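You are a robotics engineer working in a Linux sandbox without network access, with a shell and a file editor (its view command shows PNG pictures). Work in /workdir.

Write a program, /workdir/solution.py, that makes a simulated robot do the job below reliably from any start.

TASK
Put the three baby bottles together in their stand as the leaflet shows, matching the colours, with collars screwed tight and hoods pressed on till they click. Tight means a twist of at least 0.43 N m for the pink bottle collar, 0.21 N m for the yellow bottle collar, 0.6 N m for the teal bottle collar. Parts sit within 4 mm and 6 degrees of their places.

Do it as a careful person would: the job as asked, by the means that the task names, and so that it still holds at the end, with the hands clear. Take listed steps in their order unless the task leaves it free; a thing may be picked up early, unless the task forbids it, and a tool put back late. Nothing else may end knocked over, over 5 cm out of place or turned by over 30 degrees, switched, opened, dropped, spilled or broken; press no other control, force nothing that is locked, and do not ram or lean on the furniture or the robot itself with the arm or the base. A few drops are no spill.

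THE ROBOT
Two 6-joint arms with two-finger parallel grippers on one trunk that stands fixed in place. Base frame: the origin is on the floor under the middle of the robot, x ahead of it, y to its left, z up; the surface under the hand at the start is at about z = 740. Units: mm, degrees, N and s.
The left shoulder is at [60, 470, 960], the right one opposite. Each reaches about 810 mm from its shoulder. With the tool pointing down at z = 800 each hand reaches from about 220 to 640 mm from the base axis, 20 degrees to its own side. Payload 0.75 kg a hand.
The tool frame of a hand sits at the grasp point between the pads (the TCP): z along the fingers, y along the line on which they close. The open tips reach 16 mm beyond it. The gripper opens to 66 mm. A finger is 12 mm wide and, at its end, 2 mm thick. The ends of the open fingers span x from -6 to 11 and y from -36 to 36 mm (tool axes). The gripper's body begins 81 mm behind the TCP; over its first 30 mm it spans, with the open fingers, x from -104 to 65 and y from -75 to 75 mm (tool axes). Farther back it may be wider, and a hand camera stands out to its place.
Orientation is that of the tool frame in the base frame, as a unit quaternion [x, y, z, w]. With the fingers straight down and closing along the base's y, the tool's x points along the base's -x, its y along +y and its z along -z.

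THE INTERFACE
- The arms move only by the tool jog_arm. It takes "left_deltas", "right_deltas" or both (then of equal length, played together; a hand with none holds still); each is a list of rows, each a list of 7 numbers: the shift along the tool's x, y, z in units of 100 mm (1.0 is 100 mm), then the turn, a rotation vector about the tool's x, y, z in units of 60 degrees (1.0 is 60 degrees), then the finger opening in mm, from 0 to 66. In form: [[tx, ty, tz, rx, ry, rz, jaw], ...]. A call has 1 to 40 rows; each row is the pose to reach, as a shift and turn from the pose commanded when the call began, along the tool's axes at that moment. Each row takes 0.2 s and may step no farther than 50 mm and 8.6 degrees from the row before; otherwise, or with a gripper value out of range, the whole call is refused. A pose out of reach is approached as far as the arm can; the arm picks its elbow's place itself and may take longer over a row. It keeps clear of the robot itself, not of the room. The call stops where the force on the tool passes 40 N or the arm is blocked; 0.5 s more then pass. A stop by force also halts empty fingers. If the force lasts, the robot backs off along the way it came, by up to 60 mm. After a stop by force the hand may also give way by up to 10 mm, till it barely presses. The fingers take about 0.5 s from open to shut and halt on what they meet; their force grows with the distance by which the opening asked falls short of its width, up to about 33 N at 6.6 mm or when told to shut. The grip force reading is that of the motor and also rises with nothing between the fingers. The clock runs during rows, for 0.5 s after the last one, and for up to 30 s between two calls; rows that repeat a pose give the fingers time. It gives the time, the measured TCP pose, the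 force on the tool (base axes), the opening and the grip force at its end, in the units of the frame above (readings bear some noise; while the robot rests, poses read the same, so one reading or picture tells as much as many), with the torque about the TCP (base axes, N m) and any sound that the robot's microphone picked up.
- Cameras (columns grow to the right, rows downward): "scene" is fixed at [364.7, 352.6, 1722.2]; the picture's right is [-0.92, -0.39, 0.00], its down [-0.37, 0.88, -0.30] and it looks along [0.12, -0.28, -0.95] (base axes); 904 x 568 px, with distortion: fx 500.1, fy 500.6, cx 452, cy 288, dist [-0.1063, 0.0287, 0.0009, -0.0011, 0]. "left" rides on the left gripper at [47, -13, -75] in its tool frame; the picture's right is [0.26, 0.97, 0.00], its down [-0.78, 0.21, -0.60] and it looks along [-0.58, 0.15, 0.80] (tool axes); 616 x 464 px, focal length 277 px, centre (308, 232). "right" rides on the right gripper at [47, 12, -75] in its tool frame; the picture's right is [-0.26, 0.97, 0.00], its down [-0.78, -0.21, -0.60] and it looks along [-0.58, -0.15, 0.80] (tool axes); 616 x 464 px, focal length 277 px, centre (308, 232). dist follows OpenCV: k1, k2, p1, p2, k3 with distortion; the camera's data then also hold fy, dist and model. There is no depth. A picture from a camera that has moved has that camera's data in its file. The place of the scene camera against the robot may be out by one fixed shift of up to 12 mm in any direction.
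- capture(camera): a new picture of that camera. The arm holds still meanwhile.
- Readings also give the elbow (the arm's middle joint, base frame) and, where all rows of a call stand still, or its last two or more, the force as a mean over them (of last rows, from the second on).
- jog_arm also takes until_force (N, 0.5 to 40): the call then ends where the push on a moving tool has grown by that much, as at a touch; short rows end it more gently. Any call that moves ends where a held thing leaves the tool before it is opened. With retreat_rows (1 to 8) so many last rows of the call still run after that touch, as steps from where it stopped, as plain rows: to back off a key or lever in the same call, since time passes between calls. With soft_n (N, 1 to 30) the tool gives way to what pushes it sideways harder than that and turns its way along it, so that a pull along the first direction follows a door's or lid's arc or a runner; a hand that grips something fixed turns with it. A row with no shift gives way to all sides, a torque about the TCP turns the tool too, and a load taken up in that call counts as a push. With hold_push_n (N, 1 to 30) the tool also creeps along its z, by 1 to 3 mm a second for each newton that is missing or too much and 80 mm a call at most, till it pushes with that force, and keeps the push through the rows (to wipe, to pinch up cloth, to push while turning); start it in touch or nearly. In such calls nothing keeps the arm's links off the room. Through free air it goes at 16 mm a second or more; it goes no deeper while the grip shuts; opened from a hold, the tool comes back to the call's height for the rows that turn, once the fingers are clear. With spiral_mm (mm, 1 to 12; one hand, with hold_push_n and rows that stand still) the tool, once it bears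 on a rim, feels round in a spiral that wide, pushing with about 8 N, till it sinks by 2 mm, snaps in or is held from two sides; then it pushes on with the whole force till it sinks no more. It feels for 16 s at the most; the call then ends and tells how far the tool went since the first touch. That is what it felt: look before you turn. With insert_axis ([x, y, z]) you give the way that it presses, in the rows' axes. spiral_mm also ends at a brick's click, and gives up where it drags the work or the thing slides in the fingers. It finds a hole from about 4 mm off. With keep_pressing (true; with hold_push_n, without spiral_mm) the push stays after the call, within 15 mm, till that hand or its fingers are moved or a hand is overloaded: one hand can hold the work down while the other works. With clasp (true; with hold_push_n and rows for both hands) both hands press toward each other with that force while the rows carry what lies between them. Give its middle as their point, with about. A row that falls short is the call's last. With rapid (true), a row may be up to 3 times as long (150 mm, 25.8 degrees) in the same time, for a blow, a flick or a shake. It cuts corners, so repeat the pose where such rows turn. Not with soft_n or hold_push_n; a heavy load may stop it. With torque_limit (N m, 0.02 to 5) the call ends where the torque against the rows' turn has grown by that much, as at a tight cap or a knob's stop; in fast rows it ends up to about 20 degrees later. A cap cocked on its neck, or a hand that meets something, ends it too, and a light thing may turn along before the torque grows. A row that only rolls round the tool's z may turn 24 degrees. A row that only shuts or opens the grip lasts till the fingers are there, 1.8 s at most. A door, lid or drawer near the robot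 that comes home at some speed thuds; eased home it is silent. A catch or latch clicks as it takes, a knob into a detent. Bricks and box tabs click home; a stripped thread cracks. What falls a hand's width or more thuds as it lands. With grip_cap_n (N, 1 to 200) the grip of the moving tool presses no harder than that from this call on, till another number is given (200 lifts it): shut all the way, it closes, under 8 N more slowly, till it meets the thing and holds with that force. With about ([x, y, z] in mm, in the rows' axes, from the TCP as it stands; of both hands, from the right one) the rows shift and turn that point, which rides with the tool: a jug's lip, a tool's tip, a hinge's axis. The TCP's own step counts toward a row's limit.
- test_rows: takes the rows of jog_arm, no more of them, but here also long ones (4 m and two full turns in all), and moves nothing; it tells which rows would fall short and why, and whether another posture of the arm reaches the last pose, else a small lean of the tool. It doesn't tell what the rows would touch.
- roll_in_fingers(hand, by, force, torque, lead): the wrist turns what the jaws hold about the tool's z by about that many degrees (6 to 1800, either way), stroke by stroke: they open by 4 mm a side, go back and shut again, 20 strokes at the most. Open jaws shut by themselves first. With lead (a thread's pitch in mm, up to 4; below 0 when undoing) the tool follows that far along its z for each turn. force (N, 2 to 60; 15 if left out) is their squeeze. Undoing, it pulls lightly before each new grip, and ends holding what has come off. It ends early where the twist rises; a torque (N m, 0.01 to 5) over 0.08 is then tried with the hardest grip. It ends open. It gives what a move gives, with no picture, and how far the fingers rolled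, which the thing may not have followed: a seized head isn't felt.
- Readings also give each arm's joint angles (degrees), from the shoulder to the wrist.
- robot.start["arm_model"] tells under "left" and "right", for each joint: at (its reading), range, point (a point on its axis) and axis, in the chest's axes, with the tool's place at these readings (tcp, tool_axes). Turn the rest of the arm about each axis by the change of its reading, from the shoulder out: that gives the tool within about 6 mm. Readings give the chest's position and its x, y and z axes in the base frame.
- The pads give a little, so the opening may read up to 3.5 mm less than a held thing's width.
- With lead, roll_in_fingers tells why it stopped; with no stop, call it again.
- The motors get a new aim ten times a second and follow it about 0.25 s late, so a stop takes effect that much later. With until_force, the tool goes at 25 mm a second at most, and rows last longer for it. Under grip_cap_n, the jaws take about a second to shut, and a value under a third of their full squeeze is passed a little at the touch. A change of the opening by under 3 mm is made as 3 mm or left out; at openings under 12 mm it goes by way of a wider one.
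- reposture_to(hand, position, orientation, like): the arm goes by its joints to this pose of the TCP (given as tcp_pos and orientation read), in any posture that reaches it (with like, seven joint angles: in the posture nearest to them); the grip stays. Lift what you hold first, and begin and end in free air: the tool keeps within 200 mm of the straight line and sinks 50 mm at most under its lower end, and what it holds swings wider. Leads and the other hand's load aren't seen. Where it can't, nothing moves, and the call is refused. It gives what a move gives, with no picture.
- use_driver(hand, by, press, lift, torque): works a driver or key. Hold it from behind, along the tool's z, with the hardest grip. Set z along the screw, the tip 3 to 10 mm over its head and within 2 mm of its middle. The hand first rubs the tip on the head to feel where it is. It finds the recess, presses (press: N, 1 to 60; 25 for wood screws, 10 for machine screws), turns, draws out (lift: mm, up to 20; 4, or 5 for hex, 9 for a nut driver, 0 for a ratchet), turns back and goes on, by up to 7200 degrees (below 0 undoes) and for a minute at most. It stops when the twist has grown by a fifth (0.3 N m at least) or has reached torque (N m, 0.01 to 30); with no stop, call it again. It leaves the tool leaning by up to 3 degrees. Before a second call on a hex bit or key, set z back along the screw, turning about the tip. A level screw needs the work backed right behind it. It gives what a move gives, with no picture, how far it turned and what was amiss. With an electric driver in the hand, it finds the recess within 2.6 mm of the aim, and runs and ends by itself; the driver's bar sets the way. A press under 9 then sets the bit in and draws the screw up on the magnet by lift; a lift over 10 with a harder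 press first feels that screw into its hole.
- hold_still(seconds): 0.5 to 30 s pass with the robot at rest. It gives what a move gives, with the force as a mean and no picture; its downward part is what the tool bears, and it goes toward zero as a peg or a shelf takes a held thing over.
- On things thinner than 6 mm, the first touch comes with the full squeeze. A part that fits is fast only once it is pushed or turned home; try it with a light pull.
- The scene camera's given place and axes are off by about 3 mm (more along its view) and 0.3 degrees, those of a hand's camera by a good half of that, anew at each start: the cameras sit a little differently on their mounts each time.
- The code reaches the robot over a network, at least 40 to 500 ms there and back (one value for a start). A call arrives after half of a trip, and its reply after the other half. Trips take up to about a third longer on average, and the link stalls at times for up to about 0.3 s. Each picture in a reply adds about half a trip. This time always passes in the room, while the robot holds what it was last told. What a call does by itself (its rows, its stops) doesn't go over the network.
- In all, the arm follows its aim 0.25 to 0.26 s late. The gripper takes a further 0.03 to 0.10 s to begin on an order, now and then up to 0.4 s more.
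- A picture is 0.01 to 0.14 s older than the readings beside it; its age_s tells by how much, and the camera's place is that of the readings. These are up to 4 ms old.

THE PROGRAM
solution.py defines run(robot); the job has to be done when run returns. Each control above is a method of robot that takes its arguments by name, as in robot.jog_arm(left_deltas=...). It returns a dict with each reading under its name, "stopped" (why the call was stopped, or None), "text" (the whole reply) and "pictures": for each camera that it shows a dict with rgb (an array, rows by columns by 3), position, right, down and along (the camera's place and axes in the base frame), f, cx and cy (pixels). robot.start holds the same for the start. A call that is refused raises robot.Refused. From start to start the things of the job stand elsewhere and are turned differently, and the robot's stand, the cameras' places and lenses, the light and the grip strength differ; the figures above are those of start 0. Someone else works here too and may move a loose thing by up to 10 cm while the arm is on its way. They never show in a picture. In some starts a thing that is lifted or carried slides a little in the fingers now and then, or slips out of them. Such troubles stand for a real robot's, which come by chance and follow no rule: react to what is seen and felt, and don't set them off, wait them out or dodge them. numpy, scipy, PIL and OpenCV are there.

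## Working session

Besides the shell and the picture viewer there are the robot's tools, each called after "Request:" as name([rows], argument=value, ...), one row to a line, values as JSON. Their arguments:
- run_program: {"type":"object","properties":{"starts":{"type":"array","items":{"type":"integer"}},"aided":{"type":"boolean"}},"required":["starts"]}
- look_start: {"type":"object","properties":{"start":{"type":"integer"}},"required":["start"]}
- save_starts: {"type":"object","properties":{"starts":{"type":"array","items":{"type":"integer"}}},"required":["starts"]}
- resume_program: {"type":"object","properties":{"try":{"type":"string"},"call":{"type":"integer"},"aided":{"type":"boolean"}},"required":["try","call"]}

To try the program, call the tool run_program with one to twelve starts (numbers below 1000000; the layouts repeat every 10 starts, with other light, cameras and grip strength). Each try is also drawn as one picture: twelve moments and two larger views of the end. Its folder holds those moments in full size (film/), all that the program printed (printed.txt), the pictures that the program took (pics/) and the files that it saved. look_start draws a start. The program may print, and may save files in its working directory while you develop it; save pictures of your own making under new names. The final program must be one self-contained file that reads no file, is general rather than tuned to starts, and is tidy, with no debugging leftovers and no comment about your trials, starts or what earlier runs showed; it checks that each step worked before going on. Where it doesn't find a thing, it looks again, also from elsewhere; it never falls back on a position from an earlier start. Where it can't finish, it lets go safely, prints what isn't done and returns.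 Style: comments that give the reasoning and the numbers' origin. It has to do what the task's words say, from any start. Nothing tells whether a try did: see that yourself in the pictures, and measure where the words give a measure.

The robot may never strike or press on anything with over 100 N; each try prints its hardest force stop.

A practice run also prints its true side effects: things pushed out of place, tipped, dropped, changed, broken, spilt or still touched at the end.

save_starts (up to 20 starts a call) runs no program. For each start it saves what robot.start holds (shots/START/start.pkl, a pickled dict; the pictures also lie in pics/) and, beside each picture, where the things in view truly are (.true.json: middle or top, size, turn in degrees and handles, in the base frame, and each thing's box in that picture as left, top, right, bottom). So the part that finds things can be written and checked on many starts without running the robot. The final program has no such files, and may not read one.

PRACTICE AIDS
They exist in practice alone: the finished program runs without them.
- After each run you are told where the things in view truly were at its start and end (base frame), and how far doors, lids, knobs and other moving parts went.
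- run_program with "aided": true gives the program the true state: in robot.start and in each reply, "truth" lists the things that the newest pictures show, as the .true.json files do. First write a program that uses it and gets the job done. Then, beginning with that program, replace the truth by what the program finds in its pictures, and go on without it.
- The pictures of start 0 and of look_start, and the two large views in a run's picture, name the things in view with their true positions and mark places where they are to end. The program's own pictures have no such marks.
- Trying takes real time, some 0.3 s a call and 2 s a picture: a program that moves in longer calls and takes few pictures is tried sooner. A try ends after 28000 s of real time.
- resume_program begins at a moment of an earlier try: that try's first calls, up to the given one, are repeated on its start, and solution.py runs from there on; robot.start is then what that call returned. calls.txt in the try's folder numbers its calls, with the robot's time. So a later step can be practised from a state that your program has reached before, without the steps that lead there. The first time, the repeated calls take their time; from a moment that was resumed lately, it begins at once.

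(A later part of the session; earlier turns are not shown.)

```bash
cd /workdir; D=$(ls -d runs/* | tail -1); echo $D; cut -c1-200 $D/log.txt
```

```text
runs/005_start0
l  t 60.4 at [548.5 385.1 931.8] err [-4.5  3.1 -3.2] [ 0.6  0.5 -0.6] F [-8.3  0.9 -0.7] T [ 9 22 -2] gap 65.9 gf 0.0 
l  t 61.6 at [555.8 377.7 896.9] err [-0.  -3.8  0.8] [-0.6  0.3  0.7] F [1.7 0.5 2.7] T [10 17 -5] gap 65.9 gf 0.1 
l + t 62.4 at [556.7 383.5 894.4] err [ 0.9  1.9 -1.7] [ 0.3 -0.2 -0.2] F [ 5.6 -2.3  0. ] T [ 1 18  2] gap 65.9 gf 0.1 
l + t 63.2 at [554.3 380.  894. ] err [-1.5 -1.5 -2. ] [-0.5  0.7  0.3] F [-0.3  0.  -4.5] T [  5 -16  -7] gap 65.9 gf 0.0 
l  t 65.5 at [556.5 381.7 828.6] err [0.7 0.2 2.5] [ 0.4 -0.5 -0.2] F [1.7 0.9 2.4] T [-1 13  3] gap 65.9 gf 0.1 
l + t 66.3 at [555.3 380.6 825.6] err [-0.5 -0.9 -0.4] [-0.1 -0.  -0.4] F [-7.7  1.6  1.5] T [ 2 -8  0] gap 65.9 gf 0.0 
l + t 67.1 at [555.9 382.4 825.6] err [ 0.2  0.8 -0.4] [ 0.1  0.2 -0. ] F [-8.   1.3  0.9] T [ -2 -16   5] gap 65.9 gf 0.0 
l grip t 69.3 at [556.3 383.  825.7] F [-5.   0.8  1.6] T [-1 13  6] gap 52.9 gf 19.1 
      truth pink baby bottle [553.0, 384.0, 804.0] -97.0 0 [745.0, 863.0] 
l  t 71.7 at [553.8 379.5 962.9] err [ 0.8 -2.5 -2.1] [-0.2  0.4  0. ] F [ 0.8  1.3 -4.4] T [  5 -20  -1] gap 52.9 gf 18.6 
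      truth pink baby bottle [550.0, 380.0, 942.0] -97.0 1 [882.0, 1001.0] 
l  t 75.5 at [329.3 155.4 990.8] err [-0.1 -0.6  4.1] [ 0.1 -1.2 -0.5] F [ 5.8 -6.1  1.1] T [ 1 11  2] gap 52.9 gf 19.5 
l  t 77.4 at [329.7 157.6 894.6] err [ 0.3  1.5 -2.1] [-0.2  0.6  0.7] F [ 0.4 -1.9  2.2] T [14  8 -2] gap 52.7 gf 17.8 
l + t 78.3 at [328.1 156.4 895. ] err [-1.3  0.3 -1.7] [ 0.6 -0.1  0. ] F [ 0.3 -0.8 -5.3] T [-7 -3  1] gap 52.7 gf 17.7 
l + t 79.1 at [330.1 155.7 898.7] err [ 0.7 -0.4  2. ] [-0.3 -0.2 -0.1] F [-0.1 -0.8 -3.9] T [18  8 -3] gap 52.7 gf 17.6 
l  t 80.7 at [329.2 156.9 863.2] err [-0.2  0.9 -1.5] [-0.2 -0.1  0.4] F [1.1 0.  3. ] T [ 9 13  1] gap 52.7 gf 17.9 
l + t 81.5 at [328.1 156.2 864.1] err [-1.3  0.1 -0.7] [ 0.5  0.5 -0.4] F [-4.5  5.3  0.4] T [ -8 -11  -2] gap 52.7 gf 17.4 
l + t 82.5 at [330.9 156.  864.9] err [ 1.5 -0.   0.2] [-0.2 -0.2 -0.1] F [ 5.4 -6.3 -3.1] T [11 11  1] gap 52.7 gf 18.4 
l + t 83.3 at [329.3 157.3 865.1] err [-0.1  1.3  0.4] [0.  0.1 0.2] F [ 4.8 -3.7 -3.7] T [-12  -9   3] gap 52.7 gf 17.5 
      truth pink baby bottle [327.0, 160.0, 844.0] -133.0 0 [785.0, 903.0] 
r  t 87.5 at [329.8 -62.8 876.8] err [-0.2 -2.8 -3.2] [-0.5  0.2 -0.3] F [-3.3 -6.1  1.8] T [-19   9   8] gap 65.5 gf 0.1 
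r  t 90.4 at [ 330.7 -261.4  954.1] err [ 0.7 -1.4  4.1] [ 0.1 -0.7  0. ] F [ 6.2  4.9 -1.1] T [ 18 -11   2] gap 65.5 gf 0.1 
l in t 92.3 at [328.5 153.5 842.2] err [-0.9 -2.5  0.4] [-0.1 -0.4 -0.3] F [ 1.  -2.5  3.6] T [ 7 10  1] gap 52.5 gf 19.6 
      truth pink baby bottle [326.0, 157.0, 821.0] -133.0 2 [761.0, 882.0] 
l in t 94.3 at [330.7 152.9 826.3] err [ 1.3 -3.2  7.6] [-1.1 -0.8  0.4] F [-5.5  2.3 17.4] T [14 24  4] gap 52.3 gf 18.8 
      truth pink baby bottle [328.0, 156.0, 806.0] -131.0 3 [745.0, 867.0] 
l grip t 96.6 at [331.1 153.  826.1] F [0.7 1.  0.3] T [0 4 0] gap 65.9 gf 0.1 
      truth pink baby bottle [326.0, 158.0, 805.0] -132.0 0 [746.0, 864.0] 
l  t 98.4 at [332.1 153.4 906.9] err [1.  0.3 0.8] [0.1 0.1 0.4] F [ 0.5  0.6 -4.6] T [ -7 -14  -3] gap 65.9 gf 0.1 
      truth pink baby bottle [326.0, 158.0, 805.0] -132.0 0 [746.0, 864.0] 
l  t 101.2 at [458.4 308.5 922.8] err [ 0.4 -0.5 -2.2] [-1.   0.2 -0.5] F [-8.4  3.6 -1.8] T [ -7 -10  -1] gap 50.0 gf 0.1 
l  t 103.0 at [459.3 307.3 824.6] err [-0.5 -0.9 -0.4] [ 0.6 -0.3 -0.3] F [ 1.6 -0.4  3.6] T [ 2 18  5] gap 50.0 gf 0.0 
l + t 103.9 at [459.9 308.9 824.8] err [ 0.1  0.7 -0.2] [-0.5  0.2  0.1] F [-6.6  3.1 -0.3] T [ -2 -11  -1] gap 50.0 gf 0.1 
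l + t 104.7 at [459.3 308.2 825.2] err [-0.6 -0.1  0.1] [0.3 0.1 0.2] F [-5.8  3.7  1.4] T [-2  6  1] gap 50.0 gf 0.0 
l  t 106.7 at [467.2 306.5 790.3] err [ 7.4 -1.7 18.3] [-0.7 -2.3 -0.1] F [-4.2 -1.1 26.4] T [188 -24  21] gap 50.0 gf 0.2 
l + t 107.5 at [466.7 304.8 789.9] err [ 6.9 -3.5 17.9] [-0.6 -2.2 -0.3] F [-9.4  2.9 38.8] T [225 -64  22] gap 50.0 gf 0.1 
l + t 108.5 at [467.4 304.8 790.3] err [ 7.6 -3.5 18.3] [-0.5 -2.5 -0.6] F [ 1.2 -1.   5.1] T [45 -2  8] gap 50.0 gf 0.0 stopped in row 1 (left hand): the force on the tool passed its limit at 44 N (t
l grip t 112.9 at [467.4 304.6 790.6] F [ 2.5 -0.9  2.1] T [19 15  2] gap 6.3 gf 16.4  stops so far: 1, the hardest at 44 N
      truth bottle teat [458.0, 309.0, 767.0] -97.0 0 [745.0, 788.0] 
      truth bottle teat [543.0, 299.0, 766.0] -97.0 0 [745.0, 788.0] 
      truth bottle teat [627.0, 289.0, 766.0] -97.0 0 [745.0, 788.0] 
l  t 115.5 at [457.4 304.7 942.9] err [-0.6 -4.3  7.9] [-0.8 -0.4 -0.1] F [-0.7  0.4 -4.3] T [ -7 -17   0] gap 6.1 gf 16.3  stops so far: 1, the hardest at 44 N
      truth bottle teat [447.0, 309.0, 919.0] -96.0 2 [897.0, 941.0] 
      truth bottle teat [543.0, 299.0, 766.0] -97.0 0 [745.0, 788.0] 
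      truth bottle teat [627.0, 289.0, 766.0] -97.0 0 [745.0, 788.0] 
l  t 118.3 at [332.  150.7 943.9] err [ -0.3   1.1 -10.6] [ 3.8 -2.6 -1. ] F [ 6.  -6.8  0.2] T [ 7 13  4] gap 6.1 gf 16.6  stops so far: 1, the hardest at 44 N
l  t 119.8 at [336.1 151.2 919. ] err [3.9 1.5 1.4] [-0.6  0.   1.3] F [ 0.5 -1.6  3.2] T [16  9 -3] gap 6.1 gf 16.0  stops so far: 1, the hardest at 44 N
l + t 120.6 at [331.9 151.1 916.8] err [-0.3  1.5 -0.8] [ 0.5  0.1 -0.3] F [0.7 0.2 1.5] T [-15  -7   1] gap 6.1 gf 16.0  stops so far: 1, the hardest at 44 N
l + t 121.4 at [331.2 147.7 916.7] err [-1.  -1.9 -0.9] [-0.3  0.1  0.5] F [ 4.6 -3.8  0.7] T [ 17   6 -10] gap 6.1 gf 16.1  stops so far: 1, the hardest at 44 N
l + t 122.2 at [331.9 150.8 916.9] err [-0.3  1.2 -0.7] [ 0.3  0.1 -0.6] F [ 3.  -4.2 -2. ] T [-20  -8   1] gap 6.1 gf 15.7  stops so far: 1, the hardest at 44 N
      truth bottle teat [326.0, 160.0, 893.0] -125.0 1 [871.0, 915.0] 
      truth bottle teat [543.0, 299.0, 766.0] -97.0 0 [745.0, 788.0] 
      truth bottle teat [627.0, 289.0, 766.0] -97.0 0 [745.0, 788.0] 
l in t 124.4 at [335.2 149.1 903.1] err [ 3.  -0.6  7.5] [-0.9 -0.4  0.7] F [ 0.9 -1.2 20.8] T [32 30 -1] gap 6.1 gf 15.5  stops so far: 1, the hardest at 44 N
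      truth bottle teat [329.0, 157.0, 879.0] -124.0 1 [857.0, 901.0] 
      truth bottle teat [543.0, 299.0, 766.0] -97.0 0 [745.0, 788.0] 
      truth bottle teat [627.0, 289.0, 766.0] -97.0 0 [745.0, 788.0] 
l grip t 126.9 at [335.6 149.3 903.1] F [-1.5  2.4 -0.7] T [-12   2  -3] gap 49.6 gf 0.1  stops so far: 1, the hardest at 44 N
l  t 128.3 at [329.3 143.8 963. ] err [-6.3 -5.5 -0.1] [-0.2  0.2 -0.6] F [ 0.1  0.5 -4.5] T [-12 -14   2] gap 49.6 gf 0.0  stops so far: 1, the hardest at 44 N
      truth pink baby bottle [326.0, 158.0, 805.0] -132.0 0 [746.0, 864.0] 
      truth bottle teat [327.0, 159.0, 878.0] -125.0 0 [857.0, 900.0] 
      truth bottle teat [543.0, 299.0, 766.0] -97.0 0 [745.0, 788.0] 
      truth bottle teat [627.0, 289.0, 766.0] -97.0 0 [745.0, 788.0] 
l  t 131.8 at [ 299.   394.9 1013.6] err [-1.  -5.1 13.6] [-5.1 -0.9 -0.3] F [ 6.6 -2.2  1.7] T [  0 -10   0] gap 65.5 gf 0.1  stops so far: 1, the hardest at 44 N
```

```bash
cd /workdir; ls; ls dev runs; wc -l dev/*.py; cat dev/kin.py dev/base2.py dev/e4.py
```

```text
dev
pics
runs
shots
solution.py
start0
dev:
base0.py
base1.py
base2.py
bundle.py
e1.py
e2.py
e3.py
e4.py
kin.py
masks.pkl
mont.py
poses0.pkl
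vis0.py

runs:
002_start0
003_start0
004_start0
005_start0
   29 dev/base0.py
   36 dev/base1.py
   80 dev/base2.py
   42 dev/bundle.py
   25 dev/e1.py
   19 dev/e2.py
   18 dev/e3.py
   19 dev/e4.py
   30 dev/kin.py
   14 dev/mont.py
  137 dev/vis0.py
  449 total
import numpy as np
from scipy.spatial.transform import Rotation as Rot
def rotv(w): return Rot.from_rotvec(w).as_matrix()
def logR(R): return Rot.from_matrix(R).as_rotvec()
class Kin:
    def __init__(s,start,name):
        m=start['arm_model'][name]; use=[i for i,(a,b) in enumerate(m['range']) if b>a]; s.use=use
        C=np.array(start['chest axes'],float).T; c=np.array(start['chest position'],float)
        s.at=np.radians(np.array(m['at'])[use]); s.lim=np.radians(np.array(m['range'])[use])
        s.pt=np.array(m['point'])[use]@C.T+c; ax=np.array(m['axis'])[use]@C.T; s.ax=ax/np.linalg.norm(ax,axis=1)[:,None]
        s.tcp=C@np.array(m['tcp'])+c; s.R0=Rot.from_matrix(C@np.array(m['tool_axes']).T).as_matrix()
        s.shoulder=s.pt[1]
    def fk(s,q,jac=False):
        R=np.eye(3); t=np.zeros(3); A=[];P=[]
        Rs=Rot.from_rotvec(s.ax*(q-s.at)[:,None]).as_matrix()
        for i in range(6):
            A.append(R@s.ax[i]); P.append(R@s.pt[i]+t)
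            t=t+R@(s.pt[i]-Rs[i]@s.pt[i]); R=R@Rs[i]
        p=R@s.tcp+t; Rt=R@s.R0
        if not jac: return p,Rt
        A=np.array(A);P=np.array(P)
        return p,Rt,np.vstack([np.cross(A,p-P).T,A.T]),P
    def ik(s,p,R,q):
        q=np.array(q,float)
        for _ in range(60):
            pp,RR,J,_=s.fk(q,True); e=np.r_[p-pp,200*logR(R@RR.T)]; J=J*np.r_[1,1,1,200,200,200][:,None]
            if np.linalg.norm(e)<0.02: return q
            dq=np.linalg.solve(J.T@J+4*np.eye(6),J.T@e); dq*=min(1,0.3/np.abs(dq).max())
            q=np.clip(q+dq,s.lim[:,0],s.lim[:,1])
        return None
import pickle
np.set_printoptions(suppress=True,linewidth=220,precision=1)
DOWN=np.array([[-1.,0,0],[0,1,0],[0,0,-1]])
def Rz(d): return Rot.from_euler('z',d,degrees=True).as_matrix()
def Ry(d): return Rot.from_euler('y',d,degrees=True).as_matrix()
def ori(yaw,tilt=0): return Rz(yaw)@Ry(-tilt)@DOWN
LOG=[]; MOV=[]; UP=np.array([0,0,1.])
CAL={'left':(np.radians([-0.1,0.14,-0.26,0.47,-1.12,-0.48]),np.array([-4.98,0.71,0.18])),'right':(np.radians([-1.47,-0.17,-0.22,5.27,0.27,-2.09]),np.array([1.,-5.58,-0.15]))}
class Arm:
    def __init__(s,robot,name,model=None):
        s.robot=robot; s.name=name; s.k=Kin(model or robot.start,name); s.read(robot.start); s.qc=s.q.copy(); s.jaw=66
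        s.w=np.radians([0.45,2.2,0.9,0.8,0.55,0.7]); s.mid=np.radians([0,.5,-.2,0,.3,0]); s.s=np.zeros(6); s.off,s.shift=CAL[name]
    def read(s,r):
        n=s.name; s.r=r
        s.p=np.array(r[n+'_tcp_pos'],float); s.R=Rot.from_quat(r[n+'_orientation']).as_matrix()
        s.F=np.array(r[n+'_wrist_force']); s.T=np.array(r[n+'_wrist_torque']); s.gap=r[n+'_finger_gap']; q=np.radians(np.array(r[n+'_joint angles'])[s.k.use])
        q2=s.k.ik(s.p,s.R,q); s.q=q if q2 is None else q2
    def true(s,q=None):
        p,R=s.k.fk((s.q if q is None else q)+s.off); return p+s.shift,R
    def ik(s,p,R,seed=None):
        q=s.k.ik(np.array(p,float)-s.shift,R,(s.q if seed is None else seed)+s.off)
        if q is None: raise RuntimeError(f'unreachable {s.name} {p}')
        return q-s.off
    def az(s,p): d=np.array(p[:2])-s.k.shoulder[:2]; return np.degrees(np.arctan2(d[1],d[0]))
    def resync(s): s.s=np.zeros(6); s.qc=s.q-s.mid
    def play(s,qs,jaw=None,hold=1,tag='',free=True,**kw):
        s.jaw=s.jaw if jaw is None else jaw
        while len(qs)>36: s.play(qs[:30],None,0,tag+'.',free,**kw); qs=qs[30:]
        p0,R0=s.k.fk(s.qc); q0=s.q.copy(); base=s.qc-s.q+s.s; prev=s.q; lag=s.s.copy(); rows=[]; last=np.zeros(6)
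        for q in qs:
            d=q-prev; prev=q; lag=np.clip(lag-d*12,-s.w/2,s.w/2); last=np.where(abs(d)>1e-4,np.sign(d),last); qc=q+base-lag
            p,R=s.k.fk(qc); rows.append([float(x) for x in (*(R0.T@(p-p0)/100),*(np.degrees(logR(R0.T@R))/60),s.jaw)])
        rows+=[rows[-1]]*hold
        r=s.robot.jog_arm(**{s.name+'_deltas':rows},**kw); s.read(r); dqc=qc-s.qc; s.qc=qc; dq=s.q-q0
        s.s=s.s+dq-dqc; raw=s.s.copy()
        if free:
            s.s=np.clip(s.s,-s.w/2,s.w/2); mv=(abs(dq)>np.radians(.25))&(np.sign(dq)==last); s.s=np.where(mv,-last*s.w/2,s.s)
        MOV.append(dict(arm=s.name,tag=tag,q0=q0,cq=qc,q=s.q,F=s.F,T=s.T,want=qs[-1]))
        pt,Rt=s.true(); pw,Rw=s.true(qs[-1]); s.err=pt-pw; s.aerr=np.degrees(logR(Rt@Rw.T))
        s.show(tag,r); return r
    def show(s,tag,r,err=True):
        extra=[l for l in r['text'].split('\n') if not l.startswith(('clock','left_','right_','chest')) and 'joints allow' not in l]
        print(s.name[0],tag,'t',r['clock'],'at',s.true()[0],*(('err',s.err,s.aerr) if err else ()),'F',s.F,'T',(s.T*100).round().astype(int),'gap',s.gap,'gf',r[s.name+'_grip_force'],r['stopped'] or '',*extra)
    def line(s,p,R=None,step=20,turn=5):
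        pa,Ra=s.true(); R=Ra if R is None else R; w=logR(R@Ra.T); p=np.array(p,float)
        n=max(1,int(np.ceil(max(np.linalg.norm(p-pa)/step,np.degrees(np.linalg.norm(w))/turn)))); qs=[]; q=s.q
        for k in range(1,n+1): q=s.ik(pa+(p-pa)*k/n,rotv(w*k/n)@Ra,q); qs.append(q)
        return qs
    def go(s,p,R=None,jaw=None,step=20,tag='',fine=0,**kw):
        R=s.true()[1] if R is None else R
        r=s.play(s.line(p,R,step),jaw,tag=tag,**kw)
        for _ in range(fine):
            if np.linalg.norm(s.err[:2])<.5 and abs(s.err[2])<1.2: break
            r=s.play(s.line(p,R),tag=tag+'+',hold=0)
        return r
    def joint(s,p,R,jaw=None,tag='',seed=None):
        q1=s.ik(p,R,seed); ts=np.linspace(0,1,30); P=[s.k.fk(s.q+(q1-s.q)*t) for t in ts]
        n=int(np.ceil(29*max(max(np.linalg.norm(a[0]-b[0])/28,np.degrees(np.linalg.norm(logR(a[1].T@b[1])))/5.5) for a,b in zip(P,P[1:]))))+1
        return s.play([s.q+(q1-s.q)*k/n for k in range(1,n+1)],jaw,tag=tag)
    def grip(s,jaw,n=3,tag='grip',**kw):
        s.jaw=jaw; r=s.robot.jog_arm(**{s.name+'_deltas':[[0,0,0,0,0,0,jaw]]*n},**kw); q0=s.q; s.read(r); s.s=s.s+s.q-q0; s.show(tag,r,False); return r
    def call(s,fn,tag,**kw):
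        r=getattr(s.robot,fn)(**kw); s.read(r); s.show(tag,r,False); return r
    def snap(s,tag='',show=()):
        r=s.robot.capture(camera=s.name); LOG.append(dict(tag=tag,cam=s.name,pic=r['pictures'][s.name],truth=r.get('truth'),p=s.p,R=s.R,q=s.q,F=s.F,T=s.T,gap=s.gap)); tell(r,show); return r
def tell(r,show):
    for t in r.get('truth') or []:
        if any(k in t['name'] for k in show): print('      truth',t['name'],t['centre'],t['yaw'],t['tilt'],t['foot_top_z'],{k:v for k,v in t.items() if k not in('name','centre','size','yaw','tilt','foot_top_z')} or '')
def scene(robot,tag='',show=()):
    r=robot.capture(camera='scene'); LOG.append(dict(tag=tag,cam='scene',pic=r['pictures']['scene'],truth=r.get('truth'))); tell(r,show); return r
def find(r,name): return [t for t in r['truth'] if name in t['name']]
def dump(): pickle.dump((LOG,MOV),open('log.pkl','wb'))
def run(robot):
    try: main(robot)
    finally: dump()
import builtins
_f=open('log.txt','w')
def print(*a): builtins.print(*a,file=_f,flush=True)
def arms(robot):
    st=pickle.load(open('/workdir/shots/0/start.pkl','rb')); L=Arm(robot,'left',st); R=Arm(robot,'right',st); L.resync(); R.resync(); L.jaw=L.gap; R.jaw=R.gap; return L,R
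def main(robot):
    L,R=arms(robot); L.jaw=R.jaw=66
    b=np.array([553.,382,745]); O=ori(-10,20); gz=80; ax=O[:,0]*3
    L.joint(b+190*UP,O); L.go(b+150*UP-ax,O,fine=2); L.snap('b'); L.go(b+gz*UP-ax,O,step=12,fine=2); L.snap('b'); L.grip(0,4,grip_cap_n=20); L.snap('b',['pink baby'])
    rel=L.true()[1].T@(b-L.true()[0]); Rr=L.true()[1]
    L.go(b+(gz+140)*UP,O); L.snap('b',['pink baby'])
    w=np.array([326.2,157.4,776]); O=Rz(-40)@Rr
    L.joint(w+130*UP-O@rel,O); L.go(w+40*UP-O@rel,O,fine=2); L.go(w+8*UP-O@rel,O,step=10,fine=3); L.snap('w',['pink baby']); R.joint([330,-60,880],ori(70,25)); R.snap('w'); R.joint([330,-260,950],ori(40,10))
    L.go(w-15*UP-O@rel,O,step=5,tag='in',free=False); L.snap('w',['pink baby'])
    L.go(w-38*UP-O@rel,O,step=5,tag='in',free=False); L.snap('w',['pink baby'])
    L.grip(66,3); L.snap('w',['pink baby']); L.go(L.true()[0]+80*UP); r=L.snap('w',['pink baby'])
    B=np.array(find(r,'pink baby')[0]['centre']); top=B[2]+59
    t=np.array([458.,309,745]); O=ori(-22,0); ax=O[:,0]*2; gz=27
    L.joint(t+180*UP,O,jaw=50); L.go(t+80*UP-ax,O,fine=2); L.snap('t'); L.go(t+gz*UP-ax,O,step=12,fine=2); L.snap('t'); L.grip(0,5,grip_cap_n=10); L.snap('t',['teat'])
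    rel=L.true()[1].T@(t-L.true()[0]); Rr=L.true()[1]
    L.go(t+190*UP,O); L.snap('t',['teat']); O=Rz(-28)@Rr; w=np.r_[B[:2],top]
    L.joint(w+45*UP-O@rel,O); L.go(w+8*UP-O@rel,O,step=10,fine=3); L.snap('t',['teat'])
    L.go(w-14*UP-O@rel,O,step=4,tag='in',free=False); L.snap('t',['teat'])
    L.grip(50,3); L.go(L.true()[0]+60*UP); L.snap('t',['teat','pink baby']); L.joint([300,400,1000],ori(-10,0),jaw=66)
```

```bash
cd /workdir; cat dev/vis0.py; cat runs/005_start0/calls.txt | tail -70 | cut -c1-150
```

```text
import numpy as np, cv2
from scipy.spatial.transform import Rotation as Rot
from scipy.ndimage import map_coordinates
from kin import rotv, logR
G=dict(col_r=23.7,col_h=13.,sp_r=19.5,hole=13.,hood_r0=23.,hood_r1=22.,hood_z1=33.,hood_r2=19.5,hood_z2=40.,hood_r3=14.,
       plug=13.,fl_z0=6.,fl_z1=9.,body=12.,body_z=19.,nip=5.,nip_z=30.,band0=72.,band1=85.,band_r=27.,well=29.5,pitch=86.,tray_r=18.,tray_w=85.,tray_l=130.,tray_h=13.,st_l=135.,st_w=42.)
def profile(kind,g=G):
    if kind=='collar': return [(0,0),(g['col_r'],0),(g['col_r'],g['col_h']),(g['sp_r'],g['col_h']),(g['sp_r'],19),(g['sp_r']-1,20),(0,20)]
    if kind=='hood': return [(0,0),(g['hood_r0'],0),(g['hood_r1'],g['hood_z1']),(g['hood_r2'],g['hood_z2']),(g['hood_r3'],43),(0,43)]
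    if kind=='teat': return [(0,0),(g['plug'],0),(g['plug'],g['fl_z0']),(17.5,g['fl_z0']),(17.5,g['fl_z1']),(g['body'],g['fl_z1']),(g['body'],g['body_z']),(g['nip'],g['nip_z']),(g['nip'],39),(g['nip']*.7,42),(0,43)]
    if kind=='bottle': return [(0,0),(27,0),(27,87),(17.5,106),(17.5,118),(0,118)]
W={'pink':(1,-1,0),'yellow':(1,0,-1),'teal':(-1,1,0),'teat':(1,0,-1),'dark':(-.33,-.34,-.33),'wood':(1,0,-1),'light':(.33,.34,.33)}
class Cam:
    def __init__(s,pic):
        s.rgb=pic['rgb']; s.c=np.array(pic['position'],float); s.R=Rot.from_matrix(np.array([pic['right'],pic['down'],pic['along']]).T).as_matrix()
        s.f=np.array([pic['f'],pic.get('fy',pic['f'])]); s.o=np.array([pic['cx'],pic['cy']])-0.5; s.dist=pic.get('dist'); s.h,s.w=s.rgb.shape[:2]
        s.img=cv2.GaussianBlur(s.rgb.astype(np.float32),(0,0),0.7)
    def proj(s,P):
        X=(P-s.c)@s.R; z=np.maximum(X[...,2:],5); x=X[...,:2]/z
        if s.dist is not None:
            k1,k2,p1,p2,k3=s.dist; r2=np.minimum((x**2).sum(-1,keepdims=True),2); a,b=x[...,:1],x[...,1:]
            x=x*(1+k1*r2+k2*r2**2+k3*r2**3)+np.concatenate([2*p1*a*b+p2*(r2+2*a*a),p1*(r2+2*b*b)+2*p2*a*b],-1)
        return x*s.f+s.o
def ring(r,z,a): return np.c_[r*np.cos(a),r*np.sin(a),np.full(len(a),z)]
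def radial(a,nr=1,nz=0): return np.c_[nr*np.cos(a),nr*np.sin(a),np.full(len(a),nz)]
def rrect(g,z,n=None):
    r=g['tray_r'];P=[];N=[]
    for k,(sx,sy) in enumerate(((1,1),(-1,1),(-1,-1),(1,-1))):
        a=np.radians(90*k+np.linspace(0,90,5)); c=np.array([sx*(g['tray_w']-r),sy*(g['tray_l']-r),0]); P.append(ring(r,z,a)+c); N.append(radial(a))
    Q=[];M=[]
    for k in range(4):
        Q.append(P[k]);M.append(N[k]); t=np.linspace(0,1,16)[1:-1,None]; Q.append(P[k][-1]*(1-t)+P[(k+1)%4][0]*t); M.append(np.repeat(N[k][-1:],14,0))
    return np.vstack(Q),np.vstack(M)
def outline(kind,col,C,g=G):
    """local points, tangents, colour functional, valid, type (0 silhouette, 1 inner)"""
    out=[]
    def add(P,T,w,ok,inner): out.append((P,T,np.repeat([W[w]],len(P),0)*1.0,np.broadcast_to(ok,len(P)),np.full(len(P),inner)))
    a=np.arange(48)*np.pi/24; d=np.hypot(*C[:2]); f0=np.arctan2(C[1],C[0]); tan=np.c_[-np.sin(a),np.cos(a),0*a]
    if kind in('collar','hood','teat'):
        pr=np.array(profile(kind,g),float); front=[]
        for (r0,z0),(r1,z1) in zip(pr,pr[1:]):
            nr,nz=z1-z0,r0-r1; front.append(nr*(d*np.cos(a-f0)-r0)+nz*(C[2]-z0)>0)
            if nr>0.5:
                k=(r0-nz*(C[2]-z0)/nr)/d; n=int(np.ceil(nr/4)) if g is G or True else 0; n=4; t=(np.arange(n)+.5)/n
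                for sg in (1,-1):
                    f=f0+sg*np.arccos(np.clip(k,-1,1)); r=r0+t*(r1-r0)
                    add(np.c_[r*np.cos(f),r*np.sin(f),z0+t*nr],np.repeat([[-nz*np.cos(f)*-sg,-nz*np.sin(f)*-sg,nr*-sg]],n,0)*-1,col,(abs(k)<1)&(nr>3),0)
        for i in range(1,len(pr)-1):
            sg=np.where(front[i],1,-1)[:,None]; add(ring(*pr[i],a),tan*sg,col,front[i-1]!=front[i],0)
        if kind=='collar': add(ring(g['hole'],20,a),-tan,'light',True,1)
    if kind=='bottle':
        ok=(d*np.cos(a-f0)-27)>0.25*d
        add(ring(g['band_r'],g['band0'],a),tan,col,ok,1); add(ring(g['band_r'],g['band1'],a),-tan,col,ok,1)
    if kind=='tray':
        P,N=rrect(g,g['tray_h']); add(P,np.c_[-N[:,1],N[:,0],0*N[:,0]],'dark',((C-P)*N).sum(1)<0.15*np.linalg.norm(C-P,axis=1),0)
    if kind=='stand':
        for k in(-1,0,1): add(ring(g['well'],36,a)+[k*g['pitch'],0,0],-tan,'light',True,1)
        cs=np.array([[1,1],[-1,1],[-1,-1],[1,-1]])*[g['st_l'],g['st_w']]
        for k in range(4):
            A,B=cs[k],cs[(k+1)%4]; n=30 if k%2==0 else 12; t=(np.arange(n)[:,None]+.5)/n; xy=A+t*(B-A); T=np.r_[B-A,0]; fr=np.dot([T[1],-T[0]],C[:2]-A)>0
            add(np.c_[xy,np.full(n,36)],np.repeat([T],n,0),'light' if fr else 'wood',True,int(fr))
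            add(np.c_[xy,np.full(n,0)],np.repeat([T],n,0),'wood',fr,0)
    return [np.concatenate(x) for x in zip(*out)]
def hulls(kind):
    a=np.arange(24)*np.pi/12
    if kind=='tray': return [np.vstack([rrect(G,0)[0],rrect(G,14)[0]])]
    if kind=='stand': return [np.array([[x*135,y*42,z] for x in(-1,1) for y in(-1,1) for z in(0,36)],float)]
    pr=profile(kind); return [np.vstack([ring(*p,a),ring(*q,a)]) for p,q in zip(pr,pr[1:]) if q[1]>p[1]]
def labels(cam,things):
    lab=np.full((cam.h,cam.w),-1,np.int32)
    order=sorted(range(len(things)),key=lambda i:(things[i]['kind']!='tray',-np.linalg.norm((things[i]['p']-cam.c)[:2])))
    for i in order:
        t=things[i]
        for H in hulls(t['kind']):
            P=H@t['R'].T+t['p']
            if ((P-cam.c)@cam.R[:,2]).max()<10: continue
            cv2.fillConvexPoly(lab,cv2.convexHull(np.clip(cam.proj(P)*8,-1e5,1e5).astype(np.int32)),i,shift=3)
    return lab,np.argsort(order)
def samples(cam,things,mask=None):
    lab,rank=labels(cam,things); out=[]
    if mask is not None: lab[mask]=len(things)
    rank=np.r_[rank,999,-1]
    for i,t in enumerate(things):
        P,T,w,ok,inner=outline(t['kind'],t['col'],(cam.c-t['p'])@t['R'])
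        Pw=P@t['R'].T+t['p']; u=cam.proj(Pw); T=T/np.linalg.norm(T,axis=1)[:,None]; tn=cam.proj(Pw+0.1*T@t['R'].T)-u; tn/=np.linalg.norm(tn,axis=1)[:,None]+1e-9
        n=np.c_[-tn[:,1],tn[:,0]]
        ok=ok&((Pw-cam.c)@cam.R[:,2]>20)&(u>5).all(1)&(u[:,0]<cam.w-6)&(u[:,1]<cam.h-6)
        def at(v): v=np.clip(np.round(v).astype(int),0,[cam.w-1,cam.h-1]); return lab[v[:,1],v[:,0]]
        li,lo=at(u-2*n),at(u+2.5*n)
        ok&=(li==i)&np.where(inner==1,lo==i,(rank[lo]<rank[i]))
        k=np.nonzero(ok)[0]; out.append((np.full(len(k),i),k,Pw[k],u[k],n[k],w[k]))
    return [np.concatenate(x) for x in zip(*out)]
def search(cam,u,n,w,L):
    s=np.arange(-L-1,L+1.01,0.5); xy=(u[:,None]+s[None,:,None]*n[:,None]).astype(np.float32)
    v=(cv2.remap(cam.img,xy[...,0],xy[...,1],cv2.INTER_LINEAR,borderMode=cv2.BORDER_REPLICATE)*w[:,None]).sum(-1)
    g=v[:,:-2]-v[:,2:]; s=s[1:-1]; k=np.clip((g*np.exp(-.5*(s/(1.2*L))**2)).argmax(1),1,len(s)-2); r=np.arange(len(u))
    a,b,c=g[r,k-1],g[r,k],g[r,k+1]; off=s[k]+0.5*np.clip(0.5*(a-c)/np.minimum(a-2*b+c,-1e-6),-1,1)
    return off,np.where((b>=a)&(b>=c),b,0)
def fitcam(cam,things,mask=None,sp=15,sr=5):
    c0,R0=cam.c.copy(),cam.R.copy()
    for L in (16,12,8,6,4,3,2,2):
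        i,k,P,u,n,w=samples(cam,things,mask)
        if len(u)<20: return None
        off,g=search(cam,u,n,w,L); ok=g>4; P,u,n,off,g=P[ok],u[ok],n[ok],off[ok],g[ok]; tg=u+off[:,None]*n
        for it in range(4):
            u=cam.proj(P); r=((tg-u)*n).sum(1); J=[]
            for e in np.eye(3): J.append(((cam.proj(P-0.01*e)-u)*n).sum(1)/0.01)
            for e in np.eye(3): J.append(((cam.proj(P-1e-5*np.cross(e,P-cam.c))-u)*n).sum(1)/1e-5)
            J=np.array(J).T; sg=max(0.4,L/4); wt=np.minimum(g/15,1)/(1+(r/sg)**2)**2/sg**2/4
            Pi=np.diag(np.r_[[sp**-2.]*3,[np.radians(sr)**-2]*3]); H=J.T@(J*wt[:,None])+Pi
            d=np.linalg.solve(H,J.T@(wt*r)+Pi@np.r_[c0-cam.c,logR(R0@cam.R.T)]); cam.c=cam.c+d[:3]; cam.R=rotv(d[3:])@cam.R
    return dict(n=len(r),inl=(abs(r)<1).mean(),sd=np.sqrt(np.diag(np.linalg.inv(H))),i=i[ok],k=k[ok],tg=tg,nrm=n,g=g,r=r)
def coarse(cam,things,mask=None,rng=8):
    R0=cam.R.copy(); best=(-1,None)
    i,k,P,u,n,w=samples(cam,things,None)
    if len(u)<20: return
    im=cv2.GaussianBlur(cam.img,(0,0),2)
    for a in np.arange(-rng,rng+.1,1):
      for b in np.arange(-rng,rng+.1,1):
        for c in (-4,-2,0,2,4):
            cam.R=R0@rotv(np.radians([a,b,c])); u=cam.proj(P); xy=np.stack([u-2*n,u+2*n],1).astype(np.float32)
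            v=(cv2.remap(im,xy[...,0],xy[...,1],cv2.INTER_LINEAR,borderMode=cv2.BORDER_REPLICATE)*w[:,None]).sum(-1); sc=np.clip(v[:,0]-v[:,1],-10,30).mean()
            if sc>best[0]: best=(sc,cam.R)
    cam.R=best[1] if best[1] is not None else R0
def from_truth(tr):
    out=[]
    for t in tr:
        nm=t['name']; kind=[k for k in('stand','tray','collar','hood','teat','bottle',nm) if k in nm][0]
        if kind=='leaflet': continue
        col=[c for c in('pink','yellow','teal','teat','') if c in nm][0]
        out.append(dict(kind=kind,col=col,p=np.array([*t['centre'][:2],t['foot_top_z'][0]]),R=Rot.from_euler('z',t['yaw'],degrees=True).as_matrix()))
    return out
def draw(cam,things,mask=None,sc=2):
    im=cv2.resize(cam.rgb,None,fx=sc,fy=sc,interpolation=cv2.INTER_CUBIC); i,k,P,u,n,w=samples(cam,things,mask)
    for a,b in zip(u,n):
        a=(a+.5)*sc-.5; cv2.line(im,tuple((a*8).astype(int)),tuple(((a+3*b)*8).astype(int)),(0,0,255),1,shift=3); cv2.circle(im,tuple((a*8).astype(int)),8,(255,0,0),-1,shift=3)
    return im
29 38.7 s jog_arm
30 38.9 s capture
31 40.5 s jog_arm
32 42.2 s jog_arm
33 42.3 s capture
34 44.2 s jog_arm
35 44.3 s capture
36 48.8 s jog_arm
37 48.9 s capture
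38 50.8 s jog_arm
39 52.5 s jog_arm
40 57.3 s jog_arm
41 60.4 s jog_arm
42 61.6 s jog_arm
43 62.4 s jog_arm
44 63.2 s jog_arm
45 63.4 s capture
46 65.5 s jog_arm
47 66.3 s jog_arm
48 67.1 s jog_arm
49 67.2 s capture
50 69.3 s jog_arm
51 69.4 s capture
52 71.7 s jog_arm
53 71.8 s capture
54 75.5 s jog_arm
55 77.4 s jog_arm
56 78.3 s jog_arm
57 79.1 s jog_arm
58 80.7 s jog_arm
59 81.5 s jog_arm
60 82.5 s jog_arm
61 83.3 s jog_arm
62 83.4 s capture
63 87.5 s jog_arm
64 87.7 s capture
65 90.4 s jog_arm
66 92.3 s jog_arm
67 92.4 s capture
68 94.3 s jog_arm
69 94.5 s capture
70 96.6 s jog_arm
71 96.7 s capture
72 98.4 s jog_arm
73 98.5 s capture
74 101.2 s jog_arm
75 103.0 s jog_arm
76 103.9 s jog_arm
77 104.7 s jog_arm
78 104.8 s capture
79 106.7 s jog_arm
80 107.5 s jog_arm
81 108.5 s jog_arm
82 108.6 s capture
83 112.9 s jog_arm
84 113.0 s capture
85 115.5 s jog_arm
86 115.6 s capture
87 118.3 s jog_arm
88 119.8 s jog_arm
89 120.6 s jog_arm
90 121.4 s jog_arm
91 122.2 s jog_arm
92 122.3 s capture
93 124.4 s jog_arm
94 124.6 s capture
95 126.9 s jog_arm
96 128.3 s jog_arm
97 128.5 s capture
98 131.8 s jog_arm
```

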